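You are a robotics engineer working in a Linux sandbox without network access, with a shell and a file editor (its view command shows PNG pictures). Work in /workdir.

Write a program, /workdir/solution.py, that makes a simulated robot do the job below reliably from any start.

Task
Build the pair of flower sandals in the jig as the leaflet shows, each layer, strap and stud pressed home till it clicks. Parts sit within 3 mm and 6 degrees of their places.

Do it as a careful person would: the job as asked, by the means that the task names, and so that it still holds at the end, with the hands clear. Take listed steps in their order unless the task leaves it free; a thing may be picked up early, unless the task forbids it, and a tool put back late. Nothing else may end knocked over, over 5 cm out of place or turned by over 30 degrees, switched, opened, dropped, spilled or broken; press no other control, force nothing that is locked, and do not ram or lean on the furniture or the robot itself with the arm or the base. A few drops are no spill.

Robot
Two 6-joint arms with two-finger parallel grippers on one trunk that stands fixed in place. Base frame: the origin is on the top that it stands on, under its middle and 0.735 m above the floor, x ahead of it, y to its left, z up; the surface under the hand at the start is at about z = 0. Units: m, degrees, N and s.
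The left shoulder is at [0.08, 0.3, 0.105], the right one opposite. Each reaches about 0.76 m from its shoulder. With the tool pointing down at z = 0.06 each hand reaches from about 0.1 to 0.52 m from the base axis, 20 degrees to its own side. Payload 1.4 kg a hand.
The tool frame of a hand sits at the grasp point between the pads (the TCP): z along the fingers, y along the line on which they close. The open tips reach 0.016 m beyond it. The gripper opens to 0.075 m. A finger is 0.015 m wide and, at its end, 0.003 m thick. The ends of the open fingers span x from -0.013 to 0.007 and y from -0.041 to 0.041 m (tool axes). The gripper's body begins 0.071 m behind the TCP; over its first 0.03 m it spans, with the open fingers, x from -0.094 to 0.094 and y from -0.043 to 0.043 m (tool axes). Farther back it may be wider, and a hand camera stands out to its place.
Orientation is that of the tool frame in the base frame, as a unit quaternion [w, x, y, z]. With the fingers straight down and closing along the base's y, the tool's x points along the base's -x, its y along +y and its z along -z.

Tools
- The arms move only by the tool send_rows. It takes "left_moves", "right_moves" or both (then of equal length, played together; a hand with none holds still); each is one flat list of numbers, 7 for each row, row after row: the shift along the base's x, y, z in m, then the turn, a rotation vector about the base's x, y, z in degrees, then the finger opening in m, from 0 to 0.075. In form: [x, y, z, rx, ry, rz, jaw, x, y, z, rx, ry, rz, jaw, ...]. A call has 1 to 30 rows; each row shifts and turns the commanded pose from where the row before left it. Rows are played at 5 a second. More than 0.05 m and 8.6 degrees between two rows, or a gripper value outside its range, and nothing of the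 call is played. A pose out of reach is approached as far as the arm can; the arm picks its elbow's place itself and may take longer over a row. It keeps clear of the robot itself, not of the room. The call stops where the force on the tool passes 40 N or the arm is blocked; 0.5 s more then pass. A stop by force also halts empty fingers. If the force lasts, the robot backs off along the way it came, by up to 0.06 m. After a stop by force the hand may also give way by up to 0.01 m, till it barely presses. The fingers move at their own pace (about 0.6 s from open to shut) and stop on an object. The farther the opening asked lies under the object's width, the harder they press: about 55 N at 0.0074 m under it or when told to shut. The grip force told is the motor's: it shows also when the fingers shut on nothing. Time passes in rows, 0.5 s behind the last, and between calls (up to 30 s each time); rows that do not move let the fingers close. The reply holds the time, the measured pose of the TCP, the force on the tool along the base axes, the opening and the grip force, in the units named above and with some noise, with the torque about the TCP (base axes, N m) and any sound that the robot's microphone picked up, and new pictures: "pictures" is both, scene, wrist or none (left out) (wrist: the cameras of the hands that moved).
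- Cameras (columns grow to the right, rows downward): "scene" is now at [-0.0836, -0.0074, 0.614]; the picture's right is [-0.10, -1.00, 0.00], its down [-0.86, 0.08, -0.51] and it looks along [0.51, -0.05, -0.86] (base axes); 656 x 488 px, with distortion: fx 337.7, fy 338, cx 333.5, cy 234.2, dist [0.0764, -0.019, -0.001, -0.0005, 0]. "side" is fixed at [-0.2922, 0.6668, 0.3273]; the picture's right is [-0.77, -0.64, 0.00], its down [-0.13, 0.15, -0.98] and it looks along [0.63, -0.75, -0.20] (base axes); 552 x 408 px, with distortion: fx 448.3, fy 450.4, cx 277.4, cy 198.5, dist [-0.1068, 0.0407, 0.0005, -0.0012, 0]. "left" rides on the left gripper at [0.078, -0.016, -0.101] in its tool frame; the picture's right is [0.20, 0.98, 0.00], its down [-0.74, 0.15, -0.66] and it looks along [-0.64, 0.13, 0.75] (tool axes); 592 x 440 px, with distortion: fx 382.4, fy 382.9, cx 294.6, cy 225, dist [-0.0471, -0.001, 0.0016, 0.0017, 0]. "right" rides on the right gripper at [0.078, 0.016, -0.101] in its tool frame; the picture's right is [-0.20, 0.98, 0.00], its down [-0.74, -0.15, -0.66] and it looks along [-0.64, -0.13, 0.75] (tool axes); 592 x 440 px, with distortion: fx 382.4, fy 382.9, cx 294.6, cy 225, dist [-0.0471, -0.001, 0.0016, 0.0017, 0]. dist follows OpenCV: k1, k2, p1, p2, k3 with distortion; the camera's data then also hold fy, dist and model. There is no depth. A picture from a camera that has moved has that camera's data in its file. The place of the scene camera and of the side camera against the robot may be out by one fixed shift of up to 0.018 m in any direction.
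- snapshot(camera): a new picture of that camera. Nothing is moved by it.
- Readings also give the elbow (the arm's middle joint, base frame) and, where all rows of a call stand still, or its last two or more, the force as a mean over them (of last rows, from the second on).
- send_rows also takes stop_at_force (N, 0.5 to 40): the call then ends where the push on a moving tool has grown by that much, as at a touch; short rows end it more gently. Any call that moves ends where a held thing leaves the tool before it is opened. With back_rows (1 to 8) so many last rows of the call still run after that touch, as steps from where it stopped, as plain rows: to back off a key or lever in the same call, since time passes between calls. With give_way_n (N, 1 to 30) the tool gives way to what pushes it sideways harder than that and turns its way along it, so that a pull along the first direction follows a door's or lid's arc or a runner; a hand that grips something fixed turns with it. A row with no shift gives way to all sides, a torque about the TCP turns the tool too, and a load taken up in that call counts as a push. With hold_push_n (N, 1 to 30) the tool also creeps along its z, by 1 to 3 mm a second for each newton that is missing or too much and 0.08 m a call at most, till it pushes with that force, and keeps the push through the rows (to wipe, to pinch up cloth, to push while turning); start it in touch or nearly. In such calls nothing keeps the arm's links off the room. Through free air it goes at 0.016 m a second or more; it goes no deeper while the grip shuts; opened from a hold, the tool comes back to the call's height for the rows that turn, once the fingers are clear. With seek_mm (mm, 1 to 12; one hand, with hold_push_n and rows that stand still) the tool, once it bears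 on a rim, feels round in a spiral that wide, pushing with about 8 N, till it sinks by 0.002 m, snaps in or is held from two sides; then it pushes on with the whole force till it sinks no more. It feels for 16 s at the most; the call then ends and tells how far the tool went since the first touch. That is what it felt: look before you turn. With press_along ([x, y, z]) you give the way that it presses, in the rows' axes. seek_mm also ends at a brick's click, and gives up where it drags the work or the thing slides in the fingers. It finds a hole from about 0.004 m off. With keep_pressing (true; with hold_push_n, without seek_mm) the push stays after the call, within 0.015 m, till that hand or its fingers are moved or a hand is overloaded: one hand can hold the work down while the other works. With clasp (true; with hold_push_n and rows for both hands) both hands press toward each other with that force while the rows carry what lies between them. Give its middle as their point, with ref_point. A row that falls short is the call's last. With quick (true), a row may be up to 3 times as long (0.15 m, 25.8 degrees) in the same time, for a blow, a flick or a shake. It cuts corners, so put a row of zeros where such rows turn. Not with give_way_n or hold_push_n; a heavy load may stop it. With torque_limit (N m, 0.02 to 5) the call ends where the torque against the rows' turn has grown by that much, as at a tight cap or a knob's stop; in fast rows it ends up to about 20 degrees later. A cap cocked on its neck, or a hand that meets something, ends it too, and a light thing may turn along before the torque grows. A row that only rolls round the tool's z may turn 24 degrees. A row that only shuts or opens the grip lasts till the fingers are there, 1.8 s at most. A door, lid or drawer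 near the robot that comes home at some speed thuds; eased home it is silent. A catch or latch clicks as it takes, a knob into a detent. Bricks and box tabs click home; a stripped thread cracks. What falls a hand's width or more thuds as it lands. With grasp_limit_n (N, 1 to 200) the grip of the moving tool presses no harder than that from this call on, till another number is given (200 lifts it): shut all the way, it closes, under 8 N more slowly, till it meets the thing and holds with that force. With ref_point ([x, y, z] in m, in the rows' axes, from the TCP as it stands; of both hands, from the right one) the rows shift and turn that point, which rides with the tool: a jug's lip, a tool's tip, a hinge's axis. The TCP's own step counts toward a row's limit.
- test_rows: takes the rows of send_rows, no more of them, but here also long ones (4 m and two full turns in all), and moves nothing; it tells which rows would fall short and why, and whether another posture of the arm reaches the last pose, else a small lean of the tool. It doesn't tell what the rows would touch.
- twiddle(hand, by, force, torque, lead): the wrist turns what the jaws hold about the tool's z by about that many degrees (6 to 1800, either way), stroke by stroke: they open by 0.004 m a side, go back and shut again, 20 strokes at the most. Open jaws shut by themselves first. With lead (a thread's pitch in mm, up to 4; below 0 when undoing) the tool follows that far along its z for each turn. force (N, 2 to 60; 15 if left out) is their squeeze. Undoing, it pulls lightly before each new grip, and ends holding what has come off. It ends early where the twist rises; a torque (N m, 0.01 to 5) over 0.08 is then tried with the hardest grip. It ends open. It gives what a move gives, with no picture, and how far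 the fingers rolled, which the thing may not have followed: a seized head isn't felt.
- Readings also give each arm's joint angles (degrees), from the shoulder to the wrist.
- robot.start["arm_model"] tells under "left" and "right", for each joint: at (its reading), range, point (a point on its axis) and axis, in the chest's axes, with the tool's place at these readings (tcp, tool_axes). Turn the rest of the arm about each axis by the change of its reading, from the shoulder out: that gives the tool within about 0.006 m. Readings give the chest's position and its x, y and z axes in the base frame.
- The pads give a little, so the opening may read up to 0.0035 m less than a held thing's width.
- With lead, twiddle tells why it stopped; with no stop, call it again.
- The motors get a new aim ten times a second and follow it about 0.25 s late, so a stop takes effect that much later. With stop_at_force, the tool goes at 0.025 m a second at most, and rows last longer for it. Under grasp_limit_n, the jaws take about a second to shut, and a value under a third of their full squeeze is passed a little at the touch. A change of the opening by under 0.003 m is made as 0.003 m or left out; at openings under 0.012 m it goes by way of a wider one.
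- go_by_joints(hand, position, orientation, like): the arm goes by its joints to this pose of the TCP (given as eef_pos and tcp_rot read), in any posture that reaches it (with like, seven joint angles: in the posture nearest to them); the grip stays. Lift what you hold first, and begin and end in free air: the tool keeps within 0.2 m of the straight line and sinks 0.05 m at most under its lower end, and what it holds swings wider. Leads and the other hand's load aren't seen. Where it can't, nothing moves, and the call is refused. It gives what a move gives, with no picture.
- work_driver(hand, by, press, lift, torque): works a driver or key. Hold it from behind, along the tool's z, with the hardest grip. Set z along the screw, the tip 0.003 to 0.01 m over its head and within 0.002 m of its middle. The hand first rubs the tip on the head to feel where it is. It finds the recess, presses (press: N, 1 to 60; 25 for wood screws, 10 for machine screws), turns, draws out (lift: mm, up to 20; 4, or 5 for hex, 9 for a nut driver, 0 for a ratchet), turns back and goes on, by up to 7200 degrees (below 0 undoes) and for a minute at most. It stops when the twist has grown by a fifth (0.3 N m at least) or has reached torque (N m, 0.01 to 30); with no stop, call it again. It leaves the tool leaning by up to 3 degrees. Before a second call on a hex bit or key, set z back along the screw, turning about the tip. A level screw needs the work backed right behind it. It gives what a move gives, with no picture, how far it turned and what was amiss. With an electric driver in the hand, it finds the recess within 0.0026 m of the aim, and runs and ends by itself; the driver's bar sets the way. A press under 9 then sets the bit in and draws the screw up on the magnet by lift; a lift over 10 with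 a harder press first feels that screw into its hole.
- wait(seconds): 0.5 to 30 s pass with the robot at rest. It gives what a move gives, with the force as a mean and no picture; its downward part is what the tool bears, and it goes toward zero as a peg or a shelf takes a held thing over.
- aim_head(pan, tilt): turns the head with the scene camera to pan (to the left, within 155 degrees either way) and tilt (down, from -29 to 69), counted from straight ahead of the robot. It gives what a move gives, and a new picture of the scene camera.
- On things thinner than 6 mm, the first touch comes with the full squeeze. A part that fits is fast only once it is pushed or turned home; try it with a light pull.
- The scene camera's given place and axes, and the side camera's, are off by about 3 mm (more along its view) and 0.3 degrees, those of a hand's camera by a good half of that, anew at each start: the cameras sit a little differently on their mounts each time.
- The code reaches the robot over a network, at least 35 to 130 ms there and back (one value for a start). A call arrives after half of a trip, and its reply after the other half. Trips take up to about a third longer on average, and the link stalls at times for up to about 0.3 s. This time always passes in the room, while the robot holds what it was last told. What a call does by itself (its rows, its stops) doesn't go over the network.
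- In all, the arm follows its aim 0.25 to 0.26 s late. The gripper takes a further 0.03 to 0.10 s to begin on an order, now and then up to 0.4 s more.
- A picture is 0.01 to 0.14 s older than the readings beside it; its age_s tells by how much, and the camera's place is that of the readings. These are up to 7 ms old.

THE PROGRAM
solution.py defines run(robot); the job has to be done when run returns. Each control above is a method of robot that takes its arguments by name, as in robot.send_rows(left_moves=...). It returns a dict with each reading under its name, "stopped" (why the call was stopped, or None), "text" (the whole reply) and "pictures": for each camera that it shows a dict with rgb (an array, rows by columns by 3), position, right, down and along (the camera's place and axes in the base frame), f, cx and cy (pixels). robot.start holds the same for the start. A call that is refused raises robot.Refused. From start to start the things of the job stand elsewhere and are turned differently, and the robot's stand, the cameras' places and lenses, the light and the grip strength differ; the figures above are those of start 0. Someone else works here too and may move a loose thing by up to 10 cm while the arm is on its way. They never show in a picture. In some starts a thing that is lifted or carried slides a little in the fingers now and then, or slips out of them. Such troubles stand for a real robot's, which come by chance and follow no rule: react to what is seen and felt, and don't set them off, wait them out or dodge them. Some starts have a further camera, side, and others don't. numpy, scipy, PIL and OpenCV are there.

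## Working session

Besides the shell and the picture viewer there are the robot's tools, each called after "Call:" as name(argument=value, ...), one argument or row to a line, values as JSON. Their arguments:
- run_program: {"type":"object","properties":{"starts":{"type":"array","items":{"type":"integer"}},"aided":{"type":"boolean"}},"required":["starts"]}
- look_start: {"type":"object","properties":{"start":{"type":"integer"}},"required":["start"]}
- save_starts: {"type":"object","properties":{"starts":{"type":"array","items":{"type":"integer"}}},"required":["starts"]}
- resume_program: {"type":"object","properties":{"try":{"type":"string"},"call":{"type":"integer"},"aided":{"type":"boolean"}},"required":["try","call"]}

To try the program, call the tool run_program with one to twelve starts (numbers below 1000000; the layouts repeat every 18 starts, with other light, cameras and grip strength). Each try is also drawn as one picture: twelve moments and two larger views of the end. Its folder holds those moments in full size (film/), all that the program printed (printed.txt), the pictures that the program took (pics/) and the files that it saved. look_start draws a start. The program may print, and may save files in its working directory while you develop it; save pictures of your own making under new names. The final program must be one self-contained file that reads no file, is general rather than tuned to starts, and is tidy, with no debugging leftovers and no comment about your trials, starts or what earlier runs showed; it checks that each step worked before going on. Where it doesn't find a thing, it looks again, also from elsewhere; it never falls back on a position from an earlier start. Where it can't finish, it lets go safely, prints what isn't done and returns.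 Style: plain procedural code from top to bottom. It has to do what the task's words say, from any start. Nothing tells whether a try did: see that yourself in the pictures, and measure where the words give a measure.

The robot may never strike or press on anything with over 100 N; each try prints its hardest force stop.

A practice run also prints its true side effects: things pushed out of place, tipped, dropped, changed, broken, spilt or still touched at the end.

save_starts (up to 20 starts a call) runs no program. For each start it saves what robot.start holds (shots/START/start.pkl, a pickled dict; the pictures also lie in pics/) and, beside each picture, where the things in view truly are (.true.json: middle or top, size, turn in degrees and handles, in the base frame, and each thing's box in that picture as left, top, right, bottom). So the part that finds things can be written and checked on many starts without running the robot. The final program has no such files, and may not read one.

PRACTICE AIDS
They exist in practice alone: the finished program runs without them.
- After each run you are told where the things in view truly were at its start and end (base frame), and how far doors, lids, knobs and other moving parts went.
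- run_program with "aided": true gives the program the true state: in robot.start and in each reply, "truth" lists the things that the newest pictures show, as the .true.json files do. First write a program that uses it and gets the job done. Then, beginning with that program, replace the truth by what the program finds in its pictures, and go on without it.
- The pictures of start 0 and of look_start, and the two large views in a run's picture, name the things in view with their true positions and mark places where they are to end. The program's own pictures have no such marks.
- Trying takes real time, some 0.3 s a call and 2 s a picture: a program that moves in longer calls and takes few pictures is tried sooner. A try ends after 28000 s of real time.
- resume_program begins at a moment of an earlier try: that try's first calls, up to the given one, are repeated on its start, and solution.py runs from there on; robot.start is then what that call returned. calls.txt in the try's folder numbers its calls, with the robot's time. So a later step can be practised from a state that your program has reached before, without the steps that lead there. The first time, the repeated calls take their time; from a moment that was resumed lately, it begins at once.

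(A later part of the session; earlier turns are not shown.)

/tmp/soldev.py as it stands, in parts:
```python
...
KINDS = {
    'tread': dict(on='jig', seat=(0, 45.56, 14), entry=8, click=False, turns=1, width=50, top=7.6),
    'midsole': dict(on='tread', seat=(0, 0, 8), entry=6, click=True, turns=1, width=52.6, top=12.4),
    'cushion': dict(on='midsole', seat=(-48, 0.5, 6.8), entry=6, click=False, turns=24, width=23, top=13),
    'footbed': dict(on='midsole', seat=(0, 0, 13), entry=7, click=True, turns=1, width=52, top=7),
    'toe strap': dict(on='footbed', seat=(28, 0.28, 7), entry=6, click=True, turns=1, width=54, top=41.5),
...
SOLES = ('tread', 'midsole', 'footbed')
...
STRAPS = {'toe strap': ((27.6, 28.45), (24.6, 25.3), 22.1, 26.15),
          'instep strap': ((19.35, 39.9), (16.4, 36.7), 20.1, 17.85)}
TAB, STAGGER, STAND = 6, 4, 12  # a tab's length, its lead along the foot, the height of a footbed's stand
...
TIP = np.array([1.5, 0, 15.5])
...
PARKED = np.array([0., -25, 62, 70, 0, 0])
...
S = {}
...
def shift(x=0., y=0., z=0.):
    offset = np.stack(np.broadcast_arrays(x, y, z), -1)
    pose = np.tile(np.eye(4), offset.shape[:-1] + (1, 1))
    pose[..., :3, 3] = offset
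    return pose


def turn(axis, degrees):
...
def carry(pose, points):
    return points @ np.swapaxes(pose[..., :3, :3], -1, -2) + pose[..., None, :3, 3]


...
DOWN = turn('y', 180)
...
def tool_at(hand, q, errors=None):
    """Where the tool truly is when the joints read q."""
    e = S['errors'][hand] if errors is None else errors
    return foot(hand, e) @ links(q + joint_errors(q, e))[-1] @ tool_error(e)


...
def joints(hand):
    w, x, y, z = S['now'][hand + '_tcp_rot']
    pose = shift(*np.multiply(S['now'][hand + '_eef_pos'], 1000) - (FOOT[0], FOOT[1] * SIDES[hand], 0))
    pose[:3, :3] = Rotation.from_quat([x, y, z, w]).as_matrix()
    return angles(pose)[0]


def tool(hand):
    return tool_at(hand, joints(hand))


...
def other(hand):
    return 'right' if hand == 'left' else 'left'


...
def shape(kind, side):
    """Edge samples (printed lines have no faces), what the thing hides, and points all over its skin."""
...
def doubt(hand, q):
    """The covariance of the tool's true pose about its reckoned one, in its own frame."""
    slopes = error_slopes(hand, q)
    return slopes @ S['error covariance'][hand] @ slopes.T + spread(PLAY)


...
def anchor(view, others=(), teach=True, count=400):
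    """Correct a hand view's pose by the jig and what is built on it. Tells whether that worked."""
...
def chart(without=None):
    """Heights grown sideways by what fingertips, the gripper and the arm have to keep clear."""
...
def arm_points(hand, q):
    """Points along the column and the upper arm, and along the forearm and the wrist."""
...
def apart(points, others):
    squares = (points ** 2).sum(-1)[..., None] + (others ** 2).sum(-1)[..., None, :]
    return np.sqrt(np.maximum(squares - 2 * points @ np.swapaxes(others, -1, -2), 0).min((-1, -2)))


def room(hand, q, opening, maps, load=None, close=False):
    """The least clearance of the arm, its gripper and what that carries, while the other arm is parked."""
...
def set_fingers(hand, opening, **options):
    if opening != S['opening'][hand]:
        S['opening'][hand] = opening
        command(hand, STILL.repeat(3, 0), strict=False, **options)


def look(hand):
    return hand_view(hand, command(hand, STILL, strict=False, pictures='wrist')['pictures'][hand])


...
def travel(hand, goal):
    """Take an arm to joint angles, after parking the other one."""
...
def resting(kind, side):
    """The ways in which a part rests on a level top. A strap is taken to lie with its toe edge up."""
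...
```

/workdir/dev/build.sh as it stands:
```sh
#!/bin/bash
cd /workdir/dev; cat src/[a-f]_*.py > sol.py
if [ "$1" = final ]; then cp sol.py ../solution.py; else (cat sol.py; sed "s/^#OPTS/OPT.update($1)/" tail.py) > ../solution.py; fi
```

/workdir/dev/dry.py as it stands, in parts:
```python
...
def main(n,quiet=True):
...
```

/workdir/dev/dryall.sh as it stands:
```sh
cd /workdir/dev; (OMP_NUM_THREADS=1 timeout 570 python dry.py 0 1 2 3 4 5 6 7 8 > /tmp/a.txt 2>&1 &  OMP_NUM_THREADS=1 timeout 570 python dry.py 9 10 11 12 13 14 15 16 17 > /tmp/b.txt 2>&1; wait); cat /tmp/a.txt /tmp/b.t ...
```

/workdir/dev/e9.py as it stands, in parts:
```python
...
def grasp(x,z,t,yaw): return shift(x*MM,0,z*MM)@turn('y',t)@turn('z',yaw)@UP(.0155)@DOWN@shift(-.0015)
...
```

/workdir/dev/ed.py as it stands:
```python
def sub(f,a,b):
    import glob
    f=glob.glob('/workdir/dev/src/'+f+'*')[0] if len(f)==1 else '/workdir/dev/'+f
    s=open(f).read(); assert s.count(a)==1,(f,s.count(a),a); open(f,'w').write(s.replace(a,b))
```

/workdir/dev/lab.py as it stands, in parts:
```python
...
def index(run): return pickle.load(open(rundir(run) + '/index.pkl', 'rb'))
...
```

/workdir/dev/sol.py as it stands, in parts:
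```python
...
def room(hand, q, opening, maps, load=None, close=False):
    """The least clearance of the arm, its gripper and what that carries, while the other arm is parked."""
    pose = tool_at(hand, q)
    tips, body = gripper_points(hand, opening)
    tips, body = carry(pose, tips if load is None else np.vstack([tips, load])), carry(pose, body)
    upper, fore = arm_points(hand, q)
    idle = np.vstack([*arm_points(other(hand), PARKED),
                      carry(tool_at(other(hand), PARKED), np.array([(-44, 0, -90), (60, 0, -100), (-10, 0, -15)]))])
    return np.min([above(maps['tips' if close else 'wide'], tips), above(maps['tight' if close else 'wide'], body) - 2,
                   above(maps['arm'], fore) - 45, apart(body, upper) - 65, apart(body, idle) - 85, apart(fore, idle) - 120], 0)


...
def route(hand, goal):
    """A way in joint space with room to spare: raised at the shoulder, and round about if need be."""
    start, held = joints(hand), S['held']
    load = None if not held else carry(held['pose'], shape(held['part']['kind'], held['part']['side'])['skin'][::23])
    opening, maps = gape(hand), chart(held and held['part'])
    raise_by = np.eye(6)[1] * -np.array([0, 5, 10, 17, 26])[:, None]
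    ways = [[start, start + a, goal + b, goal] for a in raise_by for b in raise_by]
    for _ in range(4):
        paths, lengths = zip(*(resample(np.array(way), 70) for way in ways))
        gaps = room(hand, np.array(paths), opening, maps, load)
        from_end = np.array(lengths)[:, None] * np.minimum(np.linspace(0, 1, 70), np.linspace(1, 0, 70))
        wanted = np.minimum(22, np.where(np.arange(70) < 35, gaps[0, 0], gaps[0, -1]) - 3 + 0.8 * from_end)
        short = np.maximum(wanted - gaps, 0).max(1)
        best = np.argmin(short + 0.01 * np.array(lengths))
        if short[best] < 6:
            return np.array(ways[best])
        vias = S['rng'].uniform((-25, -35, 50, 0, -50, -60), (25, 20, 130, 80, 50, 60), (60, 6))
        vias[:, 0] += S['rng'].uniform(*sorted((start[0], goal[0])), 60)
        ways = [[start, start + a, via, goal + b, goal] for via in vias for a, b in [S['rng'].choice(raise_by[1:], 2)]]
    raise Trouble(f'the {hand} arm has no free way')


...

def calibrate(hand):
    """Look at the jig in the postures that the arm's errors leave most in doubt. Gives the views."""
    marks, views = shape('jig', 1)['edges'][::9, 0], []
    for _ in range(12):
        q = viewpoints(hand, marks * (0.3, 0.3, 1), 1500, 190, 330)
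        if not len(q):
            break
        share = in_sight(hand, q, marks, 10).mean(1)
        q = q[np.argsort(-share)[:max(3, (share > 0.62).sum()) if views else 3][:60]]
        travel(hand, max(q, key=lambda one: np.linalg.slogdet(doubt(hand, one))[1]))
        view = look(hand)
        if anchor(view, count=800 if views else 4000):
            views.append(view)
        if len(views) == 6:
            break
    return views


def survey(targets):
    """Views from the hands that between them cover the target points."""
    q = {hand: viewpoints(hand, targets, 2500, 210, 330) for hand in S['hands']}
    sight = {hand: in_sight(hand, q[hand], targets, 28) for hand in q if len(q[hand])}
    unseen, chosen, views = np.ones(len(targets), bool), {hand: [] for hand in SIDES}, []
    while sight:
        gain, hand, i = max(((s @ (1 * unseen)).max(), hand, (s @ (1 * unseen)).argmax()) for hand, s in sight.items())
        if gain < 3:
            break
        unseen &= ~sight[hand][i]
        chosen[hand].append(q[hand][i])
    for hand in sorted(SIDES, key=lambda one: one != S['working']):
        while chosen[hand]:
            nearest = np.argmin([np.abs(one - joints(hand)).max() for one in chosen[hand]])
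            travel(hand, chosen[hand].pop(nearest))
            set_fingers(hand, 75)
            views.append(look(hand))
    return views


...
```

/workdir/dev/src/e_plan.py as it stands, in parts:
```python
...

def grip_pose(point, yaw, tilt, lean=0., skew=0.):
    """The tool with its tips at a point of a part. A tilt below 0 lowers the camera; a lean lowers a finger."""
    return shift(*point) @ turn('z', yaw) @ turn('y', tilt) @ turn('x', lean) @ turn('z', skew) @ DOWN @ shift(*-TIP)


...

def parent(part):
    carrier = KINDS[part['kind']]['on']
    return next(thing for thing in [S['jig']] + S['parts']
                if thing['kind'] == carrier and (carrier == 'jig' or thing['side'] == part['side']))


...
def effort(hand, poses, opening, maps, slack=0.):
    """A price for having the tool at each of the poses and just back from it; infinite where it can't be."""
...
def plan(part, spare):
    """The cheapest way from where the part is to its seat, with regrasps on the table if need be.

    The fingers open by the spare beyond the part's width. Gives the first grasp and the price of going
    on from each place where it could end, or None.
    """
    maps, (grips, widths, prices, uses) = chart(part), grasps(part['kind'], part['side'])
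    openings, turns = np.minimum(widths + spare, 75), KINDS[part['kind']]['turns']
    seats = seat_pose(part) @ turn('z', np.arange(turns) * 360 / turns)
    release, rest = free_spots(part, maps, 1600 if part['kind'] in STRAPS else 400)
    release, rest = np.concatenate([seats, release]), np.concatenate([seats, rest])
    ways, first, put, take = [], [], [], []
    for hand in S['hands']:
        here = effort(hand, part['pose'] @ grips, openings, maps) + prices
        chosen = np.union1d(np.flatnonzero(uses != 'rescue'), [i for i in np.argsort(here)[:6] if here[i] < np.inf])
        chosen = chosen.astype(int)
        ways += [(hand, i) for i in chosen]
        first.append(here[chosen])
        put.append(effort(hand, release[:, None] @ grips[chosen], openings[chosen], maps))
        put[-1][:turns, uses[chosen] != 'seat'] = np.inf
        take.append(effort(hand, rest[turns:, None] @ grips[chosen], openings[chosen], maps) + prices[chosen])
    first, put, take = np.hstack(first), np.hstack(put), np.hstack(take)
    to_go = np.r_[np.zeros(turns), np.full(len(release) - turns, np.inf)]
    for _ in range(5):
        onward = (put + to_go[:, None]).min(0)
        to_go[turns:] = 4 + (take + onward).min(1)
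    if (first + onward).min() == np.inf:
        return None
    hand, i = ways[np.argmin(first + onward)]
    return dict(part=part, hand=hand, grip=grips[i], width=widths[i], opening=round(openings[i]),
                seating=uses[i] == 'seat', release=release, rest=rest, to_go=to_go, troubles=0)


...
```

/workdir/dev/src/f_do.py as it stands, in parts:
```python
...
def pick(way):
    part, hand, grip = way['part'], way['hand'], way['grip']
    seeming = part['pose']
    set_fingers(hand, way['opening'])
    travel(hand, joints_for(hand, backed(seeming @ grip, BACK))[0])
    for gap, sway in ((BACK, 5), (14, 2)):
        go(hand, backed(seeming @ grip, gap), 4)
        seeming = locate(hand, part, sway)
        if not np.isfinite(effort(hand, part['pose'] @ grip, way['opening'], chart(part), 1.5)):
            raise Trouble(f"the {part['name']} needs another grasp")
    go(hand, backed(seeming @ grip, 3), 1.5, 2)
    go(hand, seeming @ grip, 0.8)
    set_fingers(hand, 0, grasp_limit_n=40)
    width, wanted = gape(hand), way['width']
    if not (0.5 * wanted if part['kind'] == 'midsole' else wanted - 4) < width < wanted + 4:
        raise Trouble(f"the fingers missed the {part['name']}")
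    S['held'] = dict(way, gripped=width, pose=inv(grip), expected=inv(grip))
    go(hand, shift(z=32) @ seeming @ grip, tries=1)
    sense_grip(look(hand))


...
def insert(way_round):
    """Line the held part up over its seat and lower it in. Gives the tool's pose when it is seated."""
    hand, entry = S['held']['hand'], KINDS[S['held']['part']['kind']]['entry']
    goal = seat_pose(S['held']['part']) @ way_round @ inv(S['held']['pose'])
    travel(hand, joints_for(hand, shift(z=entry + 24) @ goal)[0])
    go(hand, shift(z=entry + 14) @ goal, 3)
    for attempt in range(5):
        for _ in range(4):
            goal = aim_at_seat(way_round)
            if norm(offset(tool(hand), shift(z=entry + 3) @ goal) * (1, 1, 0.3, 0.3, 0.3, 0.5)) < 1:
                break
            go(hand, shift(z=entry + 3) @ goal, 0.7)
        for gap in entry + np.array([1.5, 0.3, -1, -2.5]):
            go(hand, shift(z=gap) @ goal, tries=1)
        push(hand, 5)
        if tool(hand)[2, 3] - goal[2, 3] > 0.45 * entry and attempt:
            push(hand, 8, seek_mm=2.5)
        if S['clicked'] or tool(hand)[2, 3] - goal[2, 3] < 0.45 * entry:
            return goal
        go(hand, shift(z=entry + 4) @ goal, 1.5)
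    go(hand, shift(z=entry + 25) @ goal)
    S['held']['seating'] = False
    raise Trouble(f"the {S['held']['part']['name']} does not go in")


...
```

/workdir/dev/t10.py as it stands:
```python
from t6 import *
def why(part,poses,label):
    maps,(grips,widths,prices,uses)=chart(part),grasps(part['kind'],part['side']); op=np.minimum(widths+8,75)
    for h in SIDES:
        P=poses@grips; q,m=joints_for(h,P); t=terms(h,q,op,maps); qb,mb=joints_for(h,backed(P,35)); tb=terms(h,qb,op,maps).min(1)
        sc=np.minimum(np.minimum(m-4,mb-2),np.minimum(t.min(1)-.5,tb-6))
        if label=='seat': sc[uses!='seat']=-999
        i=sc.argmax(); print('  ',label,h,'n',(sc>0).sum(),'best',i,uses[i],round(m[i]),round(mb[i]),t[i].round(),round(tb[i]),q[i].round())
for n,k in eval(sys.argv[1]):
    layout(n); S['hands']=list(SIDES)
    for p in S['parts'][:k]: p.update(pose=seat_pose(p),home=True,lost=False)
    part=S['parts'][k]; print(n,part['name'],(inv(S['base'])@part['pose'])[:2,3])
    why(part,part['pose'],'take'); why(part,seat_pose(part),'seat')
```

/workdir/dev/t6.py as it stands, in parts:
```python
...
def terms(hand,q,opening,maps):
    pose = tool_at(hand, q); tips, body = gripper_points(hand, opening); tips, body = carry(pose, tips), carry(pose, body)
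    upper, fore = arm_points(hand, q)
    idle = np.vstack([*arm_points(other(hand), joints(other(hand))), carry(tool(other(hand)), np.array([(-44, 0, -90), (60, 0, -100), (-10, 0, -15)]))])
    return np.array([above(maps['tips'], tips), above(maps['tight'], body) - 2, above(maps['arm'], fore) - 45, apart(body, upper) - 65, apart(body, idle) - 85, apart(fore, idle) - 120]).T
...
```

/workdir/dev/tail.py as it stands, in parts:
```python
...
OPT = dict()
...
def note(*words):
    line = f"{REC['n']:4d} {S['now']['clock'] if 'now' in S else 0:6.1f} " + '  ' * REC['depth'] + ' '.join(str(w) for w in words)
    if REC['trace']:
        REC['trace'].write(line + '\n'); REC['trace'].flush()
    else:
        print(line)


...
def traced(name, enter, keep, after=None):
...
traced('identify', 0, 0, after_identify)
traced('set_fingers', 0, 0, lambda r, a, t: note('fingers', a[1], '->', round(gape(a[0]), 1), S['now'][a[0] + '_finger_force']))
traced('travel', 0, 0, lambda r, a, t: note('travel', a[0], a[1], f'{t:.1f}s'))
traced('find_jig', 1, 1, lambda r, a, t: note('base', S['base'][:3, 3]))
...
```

```bash
cd /workdir/dev; python - <<'EOF'
from ed import sub
s=open('src/e_plan.py').read()
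a=s.index("def grip_pose"); b=s.index("def parent")
s=s[:a]+'''def grasp(site, tilt, width, price, use, lean=0.):
    """Fingertips at a site's origin, closing along its y. A tilt below 0 lowers the camera.

    A lean lowers one finger; the part turns square to the fingers as they shut. 'seat' grasps can seat
    the part, 'move' grasps turn it over or round, and 'rescue' grasps get it out of awkward places.
    """
    approach, grip = (site @ turn('y', tilt) @ turn('x', angle) @ DOWN @ shift(*-TIP) for angle in (lean, 0))
    return approach, grip, width, price + abs(lean) / 8, use


def sole_grasps(kind, side):
    for (x, y, wider), tilt, yaw in product(((-15, 3, 0), (-40, 0.9, 1), (29, 0.3, 15)), (0, -15, -30, 14, 28), (0, 180)):
        z = (3 if kind == 'midsole' else 1.5) + 5.4 * abs(np.sin(np.radians(tilt)))
        yield grasp(shift(x, y * side, z) @ turn('z', yaw), tilt, KINDS[kind]['width'] + wider,
                    abs(tilt) / 25 + 1.5 * (wider > 0), 'seat')


def strap_grasps(kind, side):
    """Across both feet or, while it lies on its edge, by its wall."""
    (outer, inner, width, half), span = STRAPS[kind], KINDS[kind]['width']
    lying, points = resting(kind, side)[0], shape(kind, side)['skin']
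    for end in turn('z', np.array([0, 180])):
        for x, z, tilt, price in ((0, 2.5, 0, 0), (0, 3, -12, 1), (0, 3, 12, 1), (3, 1, 41, 0), (-3, 1, -54, 0.3),
                                  (1, 1.5, 68, 0.2), (-1, 1.5, -68, 0.2), (0, 2, 90, 0), (0, 2, -90, 0)):
            yield grasp(end @ shift(x, 0, z), tilt, span, price, 'seat' if abs(tilt) < 20 else 'move')
        for tilt in (52, 112, 130, -112, -130):
            yield grasp(end @ shift(2 * np.sign(tilt), 0, 2), tilt, span, 0.5, 'rescue')
    a, b = np.add(outer, inner) / 2
    for angle in np.radians((25, 50, 130, 155) if kind == 'toe strap' else (15, 165)):
        y, z = a * np.cos(angle), b * np.sin(angle)
        wall = (shift(width / 2 - 9 - STAGGER / half * side * y, y, z)
                @ turn('x', np.degrees(np.arctan2(z / b ** 2, y / a ** 2))) @ turn('y', 90))
        for yaw, tilt, lean in product((0, 180), (0, -20, -38), (0, 12, -12, 24, -24)):
            found = [grasp(end @ wall @ turn('z', yaw), tilt, 4, 1.5 - tilt / 40, 'rescue', lean)
                     for end in turn('z', np.array([0, 180]))]
            if carry(lying @ found[0][0] @ inv(found[0][1]), points)[:, 2].min() > -2.5:
                yield from found


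def small_grasps(kind):
    z, yaws = {'cushion': (7.3, range(0, 360, 15)), 'flower': (1.2, range(18, 360, 36)), 'stud': (2, range(0, 360, 15))}[kind]
    for tilt, yaw, lean in product((0, -15, -30, -42, 15, 30), yaws, (0,) if kind == 'flower' else (0, 10, -10)):
        lifted = z + (5.4 * abs(np.sin(np.radians(tilt))) + abs(lean) / 5 if kind != 'cushion' else 0)
        usual = tilt in (0, -15) and not lean and (kind == 'flower' or yaw % 30 == 0)
        yield grasp(shift(z=lifted) @ turn('z', yaw), tilt, KINDS[kind]['width'], abs(tilt) / 12 + abs(lean) / 8,
                    'seat' if usual else 'rescue', lean)


@lru_cache(None)
def grasps(kind, side):
    found = sole_grasps(kind, side) if kind in SOLES else strap_grasps(kind, side) if kind in STRAPS else small_grasps(kind)
    return tuple(map(np.array, zip(*found)))


'''+s[b:]
open('src/e_plan.py','w').write(s)
sub('e',"maps, (grips, widths, prices, uses) =","maps, (approaches, grips, widths, prices, uses) =")
sub('e',"here = effort(hand, part['pose'] @ grips,","here = effort(hand, part['pose'] @ approaches,")
sub('e',"take.append(effort(hand, rest[turns:, None] @ grips[chosen]","take.append(effort(hand, rest[turns:, None] @ approaches[chosen]")
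sub('e',"hand=hand, grip=grips[i], width=widths[i], opening=round(openings[i]),\n                seating","hand=hand, approach=approaches[i], grip=grips[i], width=widths[i],\n                opening=round(openings[i]), seating")
sub('f',"part, hand, grip = way['part'], way['hand'], way['grip']","part, hand, grip = way['part'], way['hand'], way['approach']")
sub('f',"pose=inv(grip), expected=inv(grip))","pose=inv(way['grip']), expected=inv(way['grip']))")
sub('t10.py',"maps,(grips,widths,prices,uses)","maps,(grips,_,widths,prices,uses)")
sub('t6.py',"idle = np.vstack([*arm_points(other(hand), joints(other(hand))), carry(tool(other(hand)),","idle = np.vstack([*arm_points(other(hand), PARKED), carry(tool_at(other(hand),PARKED),")
sub('tail.py',"traced('travel', 0, 0,","traced('travel', 0, 1,")
EOF
./build.sh; python t10.py "[(1,8),(8,10)]" | grep -v seat| cut -c1-170; cat > t12.py <<'EOF'
from t6 import *
import lab
real=lab.route
def route(hand,goal):
    try: return real(hand,goal)
    except Trouble:
        s=joints(hand); P=np.linspace(s,goal,9); print(hand,s,goal); print(terms(hand,P,75,chart()).round().T[:4]); print(room(hand,P,75,chart()).round()); raise
lab.route=route; lab.OPT['parts']=0
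for n in (2,3,4,10): main(n)
EOF
python t12.py | grep -v "^Not" | cut -c1-150
```

```text
1 left toe strap [614.4 276.3]
   take left n 3 best 96 rescue 47 43 [ 10.  35.  48. 242. 581. 491.] 18 [-2. 43. 69. 39. 17. 38.]
   take right n 0 best 44 rescue -9 -9 [-18.  -1.  72. 222. 284. 273.] 9 [ 44.  78.  14.  50. -24. -43.]
8 left instep strap [566.3 200.9]
   take left n 5 best 38 rescue 45 39 [  7.  44. 108. 210. 515. 467.] 42 [ -7.  40.  73.  43.   4. -17.]
   take right n 0 best 9 rescue -9 -9 [-11.  17.  79. 225. 247. 249.] 19 [46. 77. 14. 51. 13. 36.]
left [-52.8  22.2  76.4  79.1  18.5 -12.2] [-80.7  11.7 101.5  43.4  11.  -73.8]
[[  69.   63.   58.   52.   46.   41.   37.   33.   30.]
 [ 104.   99.   93.   87.   82. -696. -701.   66.   62.]
 [ 150.  152.  154.  149.  144.  138.  133.  128.  124.]
 [  96.  114.  134.  155.  174.  193.  205.  213.  222.]]
[  69.   63.   58.   52.   46. -698. -701. -697.   30.]
the left arm has no free way
2 calls 90 pics 69 clock 298 picks 0 cpu 4
right [ 17.7   6.4 101.2  78.8 -10.6  80.6] [ 84.9  -6.8 129.   74.3  44.  -39.7]
[[ 59.  46.  35.  26.  22.  24.  30.  42.  58.]
 [ 91.  82.  72.  63.  56.  53.  52.  44.  39.]
 [143. 136. 129. 122. 116. 110. 105. 100.  96.]
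 [123. 102.  85.  75.  35.  12.  13.  29.  42.]]
[59. 46. 35. 26. 22. 12. 13. 29. 39.]
the right arm has no free way
  unseen right instep strap
3 calls 52 pics 40 clock 195 picks 0 cpu 3
right [ 44.7 -22.  126.2  63.6 -24.8  10.2] [ 73.9  31.7  67.4  79.4 -28.2  51.9]
[[  45.   60.   71.   80.   85.   87.   85.   80.   73.]
 [  76.   90.  102.  111.  113.  113.  109. -620.   93.]
 [ 146.  158.  167.  172.  174.  172.  167.  159.  147.]
 [  33.   62.   84.  103.  121.  132.  144.  148.  153.]]
[  33.   60.   71.   80.   85.   87.   85. -636.   62.]
the right arm has no free way
left [ -74.   -11.   117.5   35.8   -6.  -107.3] [-85.2  42.6  58.3  76.9 -38.4  49.6]
[[  85.   72.   64.   63.   57.   47.   44.   46.   51.]
 [ 110.  105.   98. -728.   90.   77.   72.   69.   57.]
 [ 168.  171.  170.  167.  161.  152.  141.  128.  113.]
 [ 188.  211.  209.  206.  178.  145.  121.  111.  124.]]
[  85.   72. -716. -738.   57.   47.   44.   46.   32.]
the left arm has no free way
4 calls 75 pics 58 clock 264 picks 0 cpu 4
right [ 72.9 -12.2 110.7  69.6  -4.2  66.4] [ 79.6  22.   80.4  59.7 -11.2  70.7]
[[  82.   84.   84.   84.   82.   78.   73.   67.   60.]
 [ 119. -653. -662. -661. -662. -659.  108.  101.   92.]
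 [ 178.  182.  182.  181.  178.  174.  169.  162.  154.]
 [ 105.  122.  140.  156.  169.  182.  195.  205.  213.]]
[  82. -664. -662. -661. -662. -664. -655.   67.   46.]
the right arm has no free way
10 calls 64 pics 53 clock 225 picks 0 cpu 3
```

```bash
cd /workdir/dev; python - <<'EOF'
from ed import sub
sub('c',"apart(body, upper) - 65, apart(body, idle) - 85, apart(fore, idle) - 120], 0)","\n                   2.5 * (apart(body, upper) - 62), apart(body, idle) - 85, apart(fore, idle) - 120], 0)")
sub('c',"- 45, \n","- 45,\n")
sub('c',"    for _ in range(4):\n        paths","    for _ in range(10):\n        paths")
sub('c',"vias[:, 0] += S['rng'].uniform(*sorted((start[0], goal[0])), 60)","vias[:, 0] += S['rng'].uniform(min(start[0], goal[0], 30), max(start[0], goal[0], -30), 60)")
sub('d','''def calibrate(hand):''','''def visit(hand, q):
    """A list with the view from these joint angles; it is empty if the arm does not get there."""
    try:
        travel(hand, q)
        set_fingers(hand, 75)
        return [look(hand)]
    except Trouble as trouble:
        print(trouble)
        return []


def calibrate(hand):''')
sub('d',"""        travel(hand, max(q, key=lambda one: np.linalg.slogdet(doubt(hand, one))[1]))
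        view = look(hand)
        if anchor(view, count=800 if views else 4000):
            views.append(view)
""","""        views += [view for view in visit(hand, max(q, key=lambda one: np.linalg.slogdet(doubt(hand, one))[1]))
                  if anchor(view, count=800 if views else 4000)]
""")
sub('d',"""            travel(hand, chosen[hand].pop(nearest))
            set_fingers(hand, 75)
            views.append(look(hand))
""","""            views += visit(hand, chosen[hand].pop(nearest))
""")
sub('tail.py',"traced('travel', 0, 1,","traced('travel', 0, 0,")
sub('tail.py',"lambda r, a, t: note('fingers', a[1]","lambda r, a, t: a[1] == 75 or note('fingers', a[1]")
EOF
./build.sh; bash dryall.sh
```

```text
  1 0 calls 431 pics 152 clock 759 picks 22 cpu 21
  1 1 calls 452 pics 161 clock 791 picks 24 cpu 23
  1 2 calls 487 pics 174 clock 858 picks 27 cpu 25
  1   unseen right instep strap
  1 3 calls 383 pics 142 clock 685 picks 19 cpu 18
  1 4 calls 420 pics 152 clock 731 picks 22 cpu 22
  1 5 calls 472 pics 166 clock 830 picks 25 cpu 22
  1 6 calls 434 pics 154 clock 769 picks 22 cpu 19
  1 7 calls 448 pics 157 clock 796 picks 23 cpu 21
  1 8 calls 442 pics 159 clock 768 picks 23 cpu 21
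  1 9 calls 442 pics 158 clock 791 picks 23 cpu 22
  1 10 calls 454 pics 162 clock 790 picks 24 cpu 20
  1 the left arm has no free way
  1 11 calls 438 pics 161 clock 757 picks 24 cpu 23
  1 12 calls 439 pics 160 clock 762 picks 23 cpu 24
  1 13 calls 444 pics 156 clock 782 picks 23 cpu 22
  1 14 calls 434 pics 155 clock 763 picks 22 cpu 20
  1 15 calls 456 pics 163 clock 809 picks 24 cpu 23
  1 16 calls 434 pics 155 clock 762 picks 22 cpu 20
  1 17 calls 444 pics 158 clock 785 picks 23 cpu 22
```

Call:
run_program(
  starts=[0,2],
  aided=true,
)

```text
start 0: the program ran to its end; ended at 1506 s after 929 calls; force stops 0; side effects: none; picture: runs/015_start0/film.png
truly, at the start (base frame, m): left tread sole middle [0.18, 0.13, 0.007], turned -180.0 degrees; heel cushion middle [0.146, -0.003, 0.007], turned -145.0 degrees; strap flower middle [0.577, 0.236, 0.003], turned 67.0 degrees; right tread sole middle [0.204, -0.21, 0.007], turned -7.0 degrees; heel cushion middle [0.357, 0.096, 0.007], turned 61.0 degrees; strap flower middle [0.405, 0.212, 0.003], turned 99.0 degrees; left midsole middle [0.465, 0.13, 0.009], turned 0.0 degrees; left footbed middle [0.235, 0.268, 0.016], turned -19.0 degrees; left toe strap middle [0.373, 0.307, 0.011], turned 91.0 degrees; left instep strap middle [0.518, 0.215, 0.011], turned -86.0 degrees; flower stud middle [0.45, 0.035, 0.006], turned -87.0 degrees; right midsole middle [0.43, -0.213, 0.009], turned 5.0 degrees; right footbed middle [0.234, -0.342, 0.016], turned -11.0 degrees; right toe strap middle [0.468, -0.413, 0.011], turned 120.0 degrees; right instep strap middle [0.426, -0.317, 0.011], turned 80.0 degrees; flower stud middle [0.435, -0.089, 0.006], turned 95.0 degrees
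truly, at the end (base frame, m): left tread sole middle [0.305, 0.007, 0.021], turned 1.0 degrees; heel cushion middle [0.258, -0.087, 0.036], turned -15.0 degrees; strap flower middle [0.332, 0.006, 0.075], turned -73.0 degrees; right tread sole middle [0.305, -0.087, 0.021], turned -1.0 degrees; heel cushion middle [0.256, 0.007, 0.036], turned -150.0 degrees; strap flower middle [0.332, -0.087, 0.075], turned -1.0 degrees; left midsole middle [0.305, 0.007, 0.031], turned 0.0 degrees; left footbed middle [0.305, 0.007, 0.039], turned 0.0 degrees; left toe strap middle [0.332, 0.007, 0.06], turned -1.0 degrees; left instep strap middle [0.289, 0.01, 0.059], turned 1.0 degrees; flower stud middle [0.332, 0.007, 0.084], turned -74.0 degrees; right midsole middle [0.305, -0.087, 0.031], turned -1.0 degrees; right footbed middle [0.305, -0.087, 0.039], turned -1.0 degrees; right toe strap middle [0.333, -0.087, 0.06], turned -3.0 degrees; right instep strap middle [0.29, -0.089, 0.059], turned -2.0 degrees; flower stud middle [0.333, -0.087, 0.084], turned 123.0 degrees
the left arm did not get there: stopped in row 7 (left hand): the held thing left the tool; the commanded pose is now the measured one
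the left footbed slipped out of the fingers
the left toe strap does not sit right
the right toe strap is not where it was
the left stud needs another grasp
Both sandals are built.

start 2: the program ran to its end; ended at 312 s after 170 calls; force stops 0; side effects: none; picture: runs/015_start2/film.png
truly, at the start (base frame, m): left tread sole middle [0.292, -0.177, 0.007], turned 163.0 degrees; heel cushion middle [0.181, -0.289, 0.007], turned 167.0 degrees; strap flower middle [0.459, -0.645, 0.003], turned 169.0 degrees; right tread sole middle [0.146, -0.495, 0.007], turned -24.0 degrees; heel cushion middle [0.581, -0.592, 0.007], turned 34.0 degrees; strap flower middle [0.496, -0.263, 0.003], turned -177.0 degrees; left midsole middle [0.465, -0.17, 0.009], turned 0.0 degrees; left footbed middle [0.245, -0.035, 0.016], turned -18.0 degrees; left toe strap middle [0.432, -0.062, 0.011], turned 76.0 degrees; left instep strap middle [0.491, -0.325, 0.011], turned -73.0 degrees; flower stud middle [0.311, -0.527, 0.006], turned -158.0 degrees; right midsole middle [0.461, -0.507, 0.009], turned 3.0 degrees; right footbed middle [0.269, -0.62, 0.016], turned -3.0 degrees; right toe strap middle [0.407, -0.707, 0.011], turned 179.0 degrees; right instep strap middle [0.326, -0.729, 0.011], turned -172.0 degrees; flower stud middle [0.556, -0.049, 0.006], turned 75.0 degrees
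truly, at the end (base frame, m): left tread sole middle [0.294, -0.178, 0.007], turned 162.0 degrees; heel cushion middle [0.181, -0.289, 0.007], turned 167.0 degrees; strap flower middle [0.459, -0.645, 0.003], turned 169.0 degrees; right tread sole middle [0.146, -0.495, 0.007], turned -24.0 degrees; heel cushion middle [0.581, -0.592, 0.007], turned 34.0 degrees; strap flower middle [0.496, -0.263, 0.003], turned -177.0 degrees; left midsole middle [0.465, -0.17, 0.009], turned 0.0 degrees; left footbed middle [0.245, -0.035, 0.016], turned -18.0 degrees; left toe strap middle [0.432, -0.062, 0.011], turned 76.0 degrees; left instep strap middle [0.491, -0.325, 0.011], turned -73.0 degrees; flower stud middle [0.311, -0.527, 0.006], turned -158.0 degrees; right midsole middle [0.461, -0.507, 0.009], turned 3.0 degrees; right footbed middle [0.269, -0.62, 0.016], turned -3.0 degrees; right toe strap middle [0.407, -0.707, 0.011], turned 179.0 degrees; right instep strap middle [0.326, -0.729, 0.011], turned -172.0 degrees; flower stud middle [0.556, -0.049, 0.006], turned 75.0 degrees
the fingers missed the left tread
the fingers missed the left tread
the fingers missed the left tread
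the fingers missed the left tread
the fingers missed the left tread
the fingers missed the left tread
the fingers missed the left tread
the fingers missed the left tread
giving up
Not done: left tread, right tread, left midsole, right midsole, left cushion, right cushion, left footbed, right footbed, left toe strap, right toe strap, left instep strap, right instep strap, left flower, right flower, left stud, right stud
```

View /workdir/runs/015_start0/film.png

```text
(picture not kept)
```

```bash
cd /workdir/runs; tail -1 015_start0/trace.txt; grep -n -A16 " pick " 015_start2/trace.txt | head -19 | cut -c1-190; grep "fingers 0" 015_start2/trace.txt | head -4;  grep "fingers 0" 015_start0/trace.txt | awk '{printf "%s/%s ", $6,$7}'
```

```text
 929 1506.3 cpu 85.308533022 wall 1300.2211771011353
98:  79  175.8   pick left tread right grip [34.2  0.3 17.5  0.  14.   0. ] seating True
99-  80  202.9     travel left [  0. -25.  62.  70.   0.   0.] 0.0s
100-  81  208.9     travel right [  52.1  -14.5  137.5   53.5   12.9 -106.8] 0.1s
101-  82  209.8     go [ 0.5 -0.6  0.8  0.1 -0.3 -0. ] z 52.2 F [ 0.8  0.4 -0.3]
102-  83  210.6     fit tread 1 q=0.77 n=118 [ 0.8  2.9  0.3  0.1 -0.1 -0. ]
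103-  83  210.6     located [-12.3 166.3   0.3  -0.1  -0.1 162.5] truth [ 292. -177.    7.] yaw 163.0 tilt 0 z [0.0, 0.014] | mine [ 292.7 -166.2    0. ]
104-  84  211.9     go [-0.6 -0.3 -0.9  0.1 -0.2  0.1] z 31.7 F [0.2 0.  0.3]
105-  85  212.6     fit tread 1 q=0.73 n=117 [ 0.6 -0.9 -0.   0.  -0.  -0. ]
106-  85  212.6     located [-11.7 165.4  -0.   -0.   -0.  162.5] truth [ 292. -177.    7.] yaw 163.0 tilt 0 z [0.0, 0.014] | mine [ 293.3 -167.1    0. ]
107-  86  213.7     go [ 0.2 -0.3 -0.  -0.1  0.4  0.1] z 20.4 F [-0.3  0.5  1.1]
108-  87  214.6     go [-0.1  0.2 -0.1  0.3  0.2 -0.3] z 17.4 F [-0.6  0.3  0.9]
109-  88  216.0     fingers 0 -> 60.2 36.9
110:  88  216.0   TROUBLE pick the fingers missed the left tread
111-  88  216.0 back_off
112-  89  217.3   fingers 74 -> 74.1 0.1
113-  90  218.5   go [-0.8  0.3  1.3 -0.  -0.1 -0. ] z 42.1 F [ 0.9  0.1 -2.6]
114-  90  218.5 fit_part left tread
115-  90  218.5   plan left tread right grip [34.2  0.3 17.5  0.  14.   0. ] seating True 0.4s
116:  90  218.5   pick left tread right grip [34.2  0.3 17.5  0.  14.   0. ] seating True
  88  216.0     fingers 0 -> 60.2 36.9
  99  228.2     fingers 0 -> 60.2 37.3
 111  241.4     fingers 0 -> 60.2 36.9
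 122  253.6     fingers 0 -> 60.2 36.7
47.7/33.0 49.7/35.0 34.5/33.2 38.4/22.3 23.1/33.2 23.0/33.2 65.9/33.3 50.2/33.3 65.9/32.6 4.2/33.1 54.3/32.6 53.6/31.9 54.3/32.6 54.3/32.3 53.3/32.0 54.2/32.9 54.2/33.3 54.1/32.7 53.0/32.5 37.7/32.7 37.3/33.2 37.7/33.0 37.3/32.8 28.9/32.7 28.9/32.8 29.0/33.4 12.7/32.4 12.5/32.9 
```

```bash
cd /workdir/dev; cat > tr.sh <<'EOF'
#!/bin/bash
# tr.sh run_start from to [grep -v pattern]
d=/workdir/runs/$(printf %03d ${1%_*})_start${1#*_}
awk -v a=$2 -v b=$3 '$1>=a && $1<=b' $d/trace.txt | grep -v "${4:-XXX}" | sed -E 's/^ *([0-9]+) +[0-9.]+ +/\1 /; s/ +/ /g; s/\[ /[/g; s/ \]/]/g; s/-0\.([] ])/0\1/g; s/\.([] ])/\1/g' | cut -c1-150
EOF
chmod +x tr.sh; grep -n "TROUBLE" ../runs/015_start0/trace.txt | cut -c1-100; ./tr.sh 15_0 0 1000 | grep " pick \|put_down\| seat \|snap\|inspect" | cut -c1-110 | head -40
```

```text
536: 384  695.1         TROUBLE travel the left arm did not get there: stopped in row 7 (left hand):
542: 385  696.3         TROUBLE travel the left footbed slipped out of the fingers
753: 515  896.0     TROUBLE seat the left toe strap does not sit right
920: 623 1065.7     TROUBLE locate the right toe strap is not where it was
1293: 864 1422.3   TROUBLE pick the left stud needs another grasp
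122 pick left tread right grip [-13.5 3 17 0 0 0] seating True
134 seat [0 0 0 0 0 0]
150 inspect True clicked False truth [305 5 21] yaw -2.0 tilt 0 z [0.014, 0.028] | mine [304.1 -2.7 14]
150 pick right tread right grip [-13.5 -3 17 0 0 0] seating True
161 seat [0 0 0 0 0 0]
176 inspect True clicked False truth [305 -86 21] yaw 0.0 tilt 0 z [0.014, 0.028] | mine [305.6 -93.5 14]
176 pick left midsole left grip [-17.6 3 19.8 0 -15 0] seating True
188 seat [0 0 0 0 0 0]
257 !! stopped in row 6 (left hand): it sank and bears again, or is held from two sides; the commanded pose is
260 inspect True clicked True truth [305 6 31] yaw -2.0 tilt 0 z [0.022, 0.039] | mine [304.3 -2.4 22]
260 pick right midsole right grip [-13.5 -3 18.5 0 0 0] seating True
272 seat [0 0 0 0 0 0]
297 !! None snap 
300 inspect True clicked True truth [305 -86 31] yaw 0.0 tilt 0 z [0.022, 0.039] | mine [304.3 -93.6 22]
300 pick left cushion left grip [0.7 1.3 22.8 0 0 60] seating True
312 seat [0 0 0 0 0 150]
333 inspect True clicked False truth [257 8 36] yaw -151.0 tilt 0 z [0.029, 0.042] | mine [257.3 0.3 28.8]
333 pick right cushion right grip [1.5 0 22.8 0 0 0] seating True
345 seat [0 0 0 0 0 135]
371 inspect True clicked False truth [258 -87 36] yaw -14.0 tilt 0 z [0.029, 0.042] | mine [257.1 -95.2 28.8]
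371 pick left footbed left grip [26.4 0.3 18.3 0 -15 0] seating True
383 seat [0 0 0 0 0 0]
384 seat [0 0 0 0 0 0]
390 pick left footbed left grip [-17.6 3 18.3 0 -15 0] seating True
402 seat [0 0 0 0 0 0]
416 !! None snap 
419 inspect True clicked True truth [306 6 39] yaw -1.0 tilt 0 z [0.035, 0.042] | mine [304.5 -1.5 35]
419 pick right footbed right grip [30.5 -0.3 17 0 0 0] seating True
432 seat [0 0 0 0 0 0]
444 !! None snap 
447 inspect True clicked True truth [305 -86 39] yaw 0.0 tilt 0 z [0.035, 0.042] | mine [304.4 -93.4 35]
447 pick left toe strap left grip [13.9 23 12.7 -113.8 24.6 -113.8] seating False
460 put_down [-40.8 261 11.7 79 -58 69.3] [-40.8 261 10.9 79 -58 69.3]
466 pick left toe strap right grip [14.3 0 11.7 0 41 0] seating False
478 put_down [-99.4 -178.7 7.6 4.3 -2.3 123.7] [-99.4 -178.7 6 0 0 123.8]
484 pick left toe strap right grip [1.5 0 18 0 0 0] seating True
494 seat [0 0 0 0 0 0]
515 inspect False clicked False truth [358 7 54] yaw -96.0 tilt 91 z [0.035, 0.072] | mine [336.7 -1.6 41.9]
515 TROUBLE seat the left toe strap does not sit right
518 pick left toe strap left grip [-16.9 0 -2.4 0 -112 0] seating False
```

```bash
cd /workdir; ls; ls dev dev/src; wc -l dev/src/*; cat dev/build.sh; cat dev/tr.sh; cat dev/ed.py
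```

```text
dev
pics
runs
shots
solution.py
start0
view
dev:
armfit.py
ba.pkl
ba.py
ba1.py
ba2.py
ba3.py
ba4.py
ba5.py
ba6.py
ba7.py
ba_1.pkl
ba_2.pkl
ba_3.pkl
ba_4.pkl
base.py
build.sh
dry.py
dryall.sh
e1.py
e10.py
e2.py
e3.py
e5.py
e6.py
e7.py
e8.py
e9.py
ed.py
fitfinger.py
jigs.pkl
jigs2.pkl
k0.py
kin.py
lab.py
lf.py
m1.py
m2.py
mesh.py
outline0.npy
outline1.npy
sol.py
src
t.py
t1.py
t10.py
t11.py
t12.py
t2.py
t3.py
t4.py
t5.py
t6.py
t7.py
t8.py
t9.py
tail.py
tr.sh
util.py
vis0.py
x0.py

dev/src:
a_base.py
b_see.py
c_move.py
d_find.py
e_plan.py
f_do.py
  375 dev/src/a_base.py
  285 dev/src/b_see.py
  182 dev/src/c_move.py
  315 dev/src/d_find.py
  147 dev/src/e_plan.py
  305 dev/src/f_do.py
 1609 total
#!/bin/bash
cd /workdir/dev; cat src/[a-f]_*.py > sol.py
if [ "$1" = final ]; then cp sol.py ../solution.py; else (cat sol.py; sed "s/^#OPTS/OPT.update($1)/" tail.py) > ../solution.py; fi
#!/bin/bash
# tr.sh run_start from to [grep -v pattern]
d=/workdir/runs/$(printf %03d ${1%_*})_start${1#*_}
awk -v a=$2 -v b=$3 '$1>=a && $1<=b' $d/trace.txt | grep -v "${4:-XXX}" | sed -E 's/^ *([0-9]+) +[0-9.]+ +/\1 /; s/ +/ /g; s/\[ /[/g; s/ \]/]/g; s/-0\.([] ])/0\1/g; s/\.([] ])/\1/g' | cut -c1-150
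def sub(f,a,b):
    import glob
    f=glob.glob('/workdir/dev/src/'+f+'*')[0] if len(f)==1 else '/workdir/dev/'+f
    s=open(f).read(); assert s.count(a)==1,(f,s.count(a),a); open(f,'w').write(s.replace(a,b))
```

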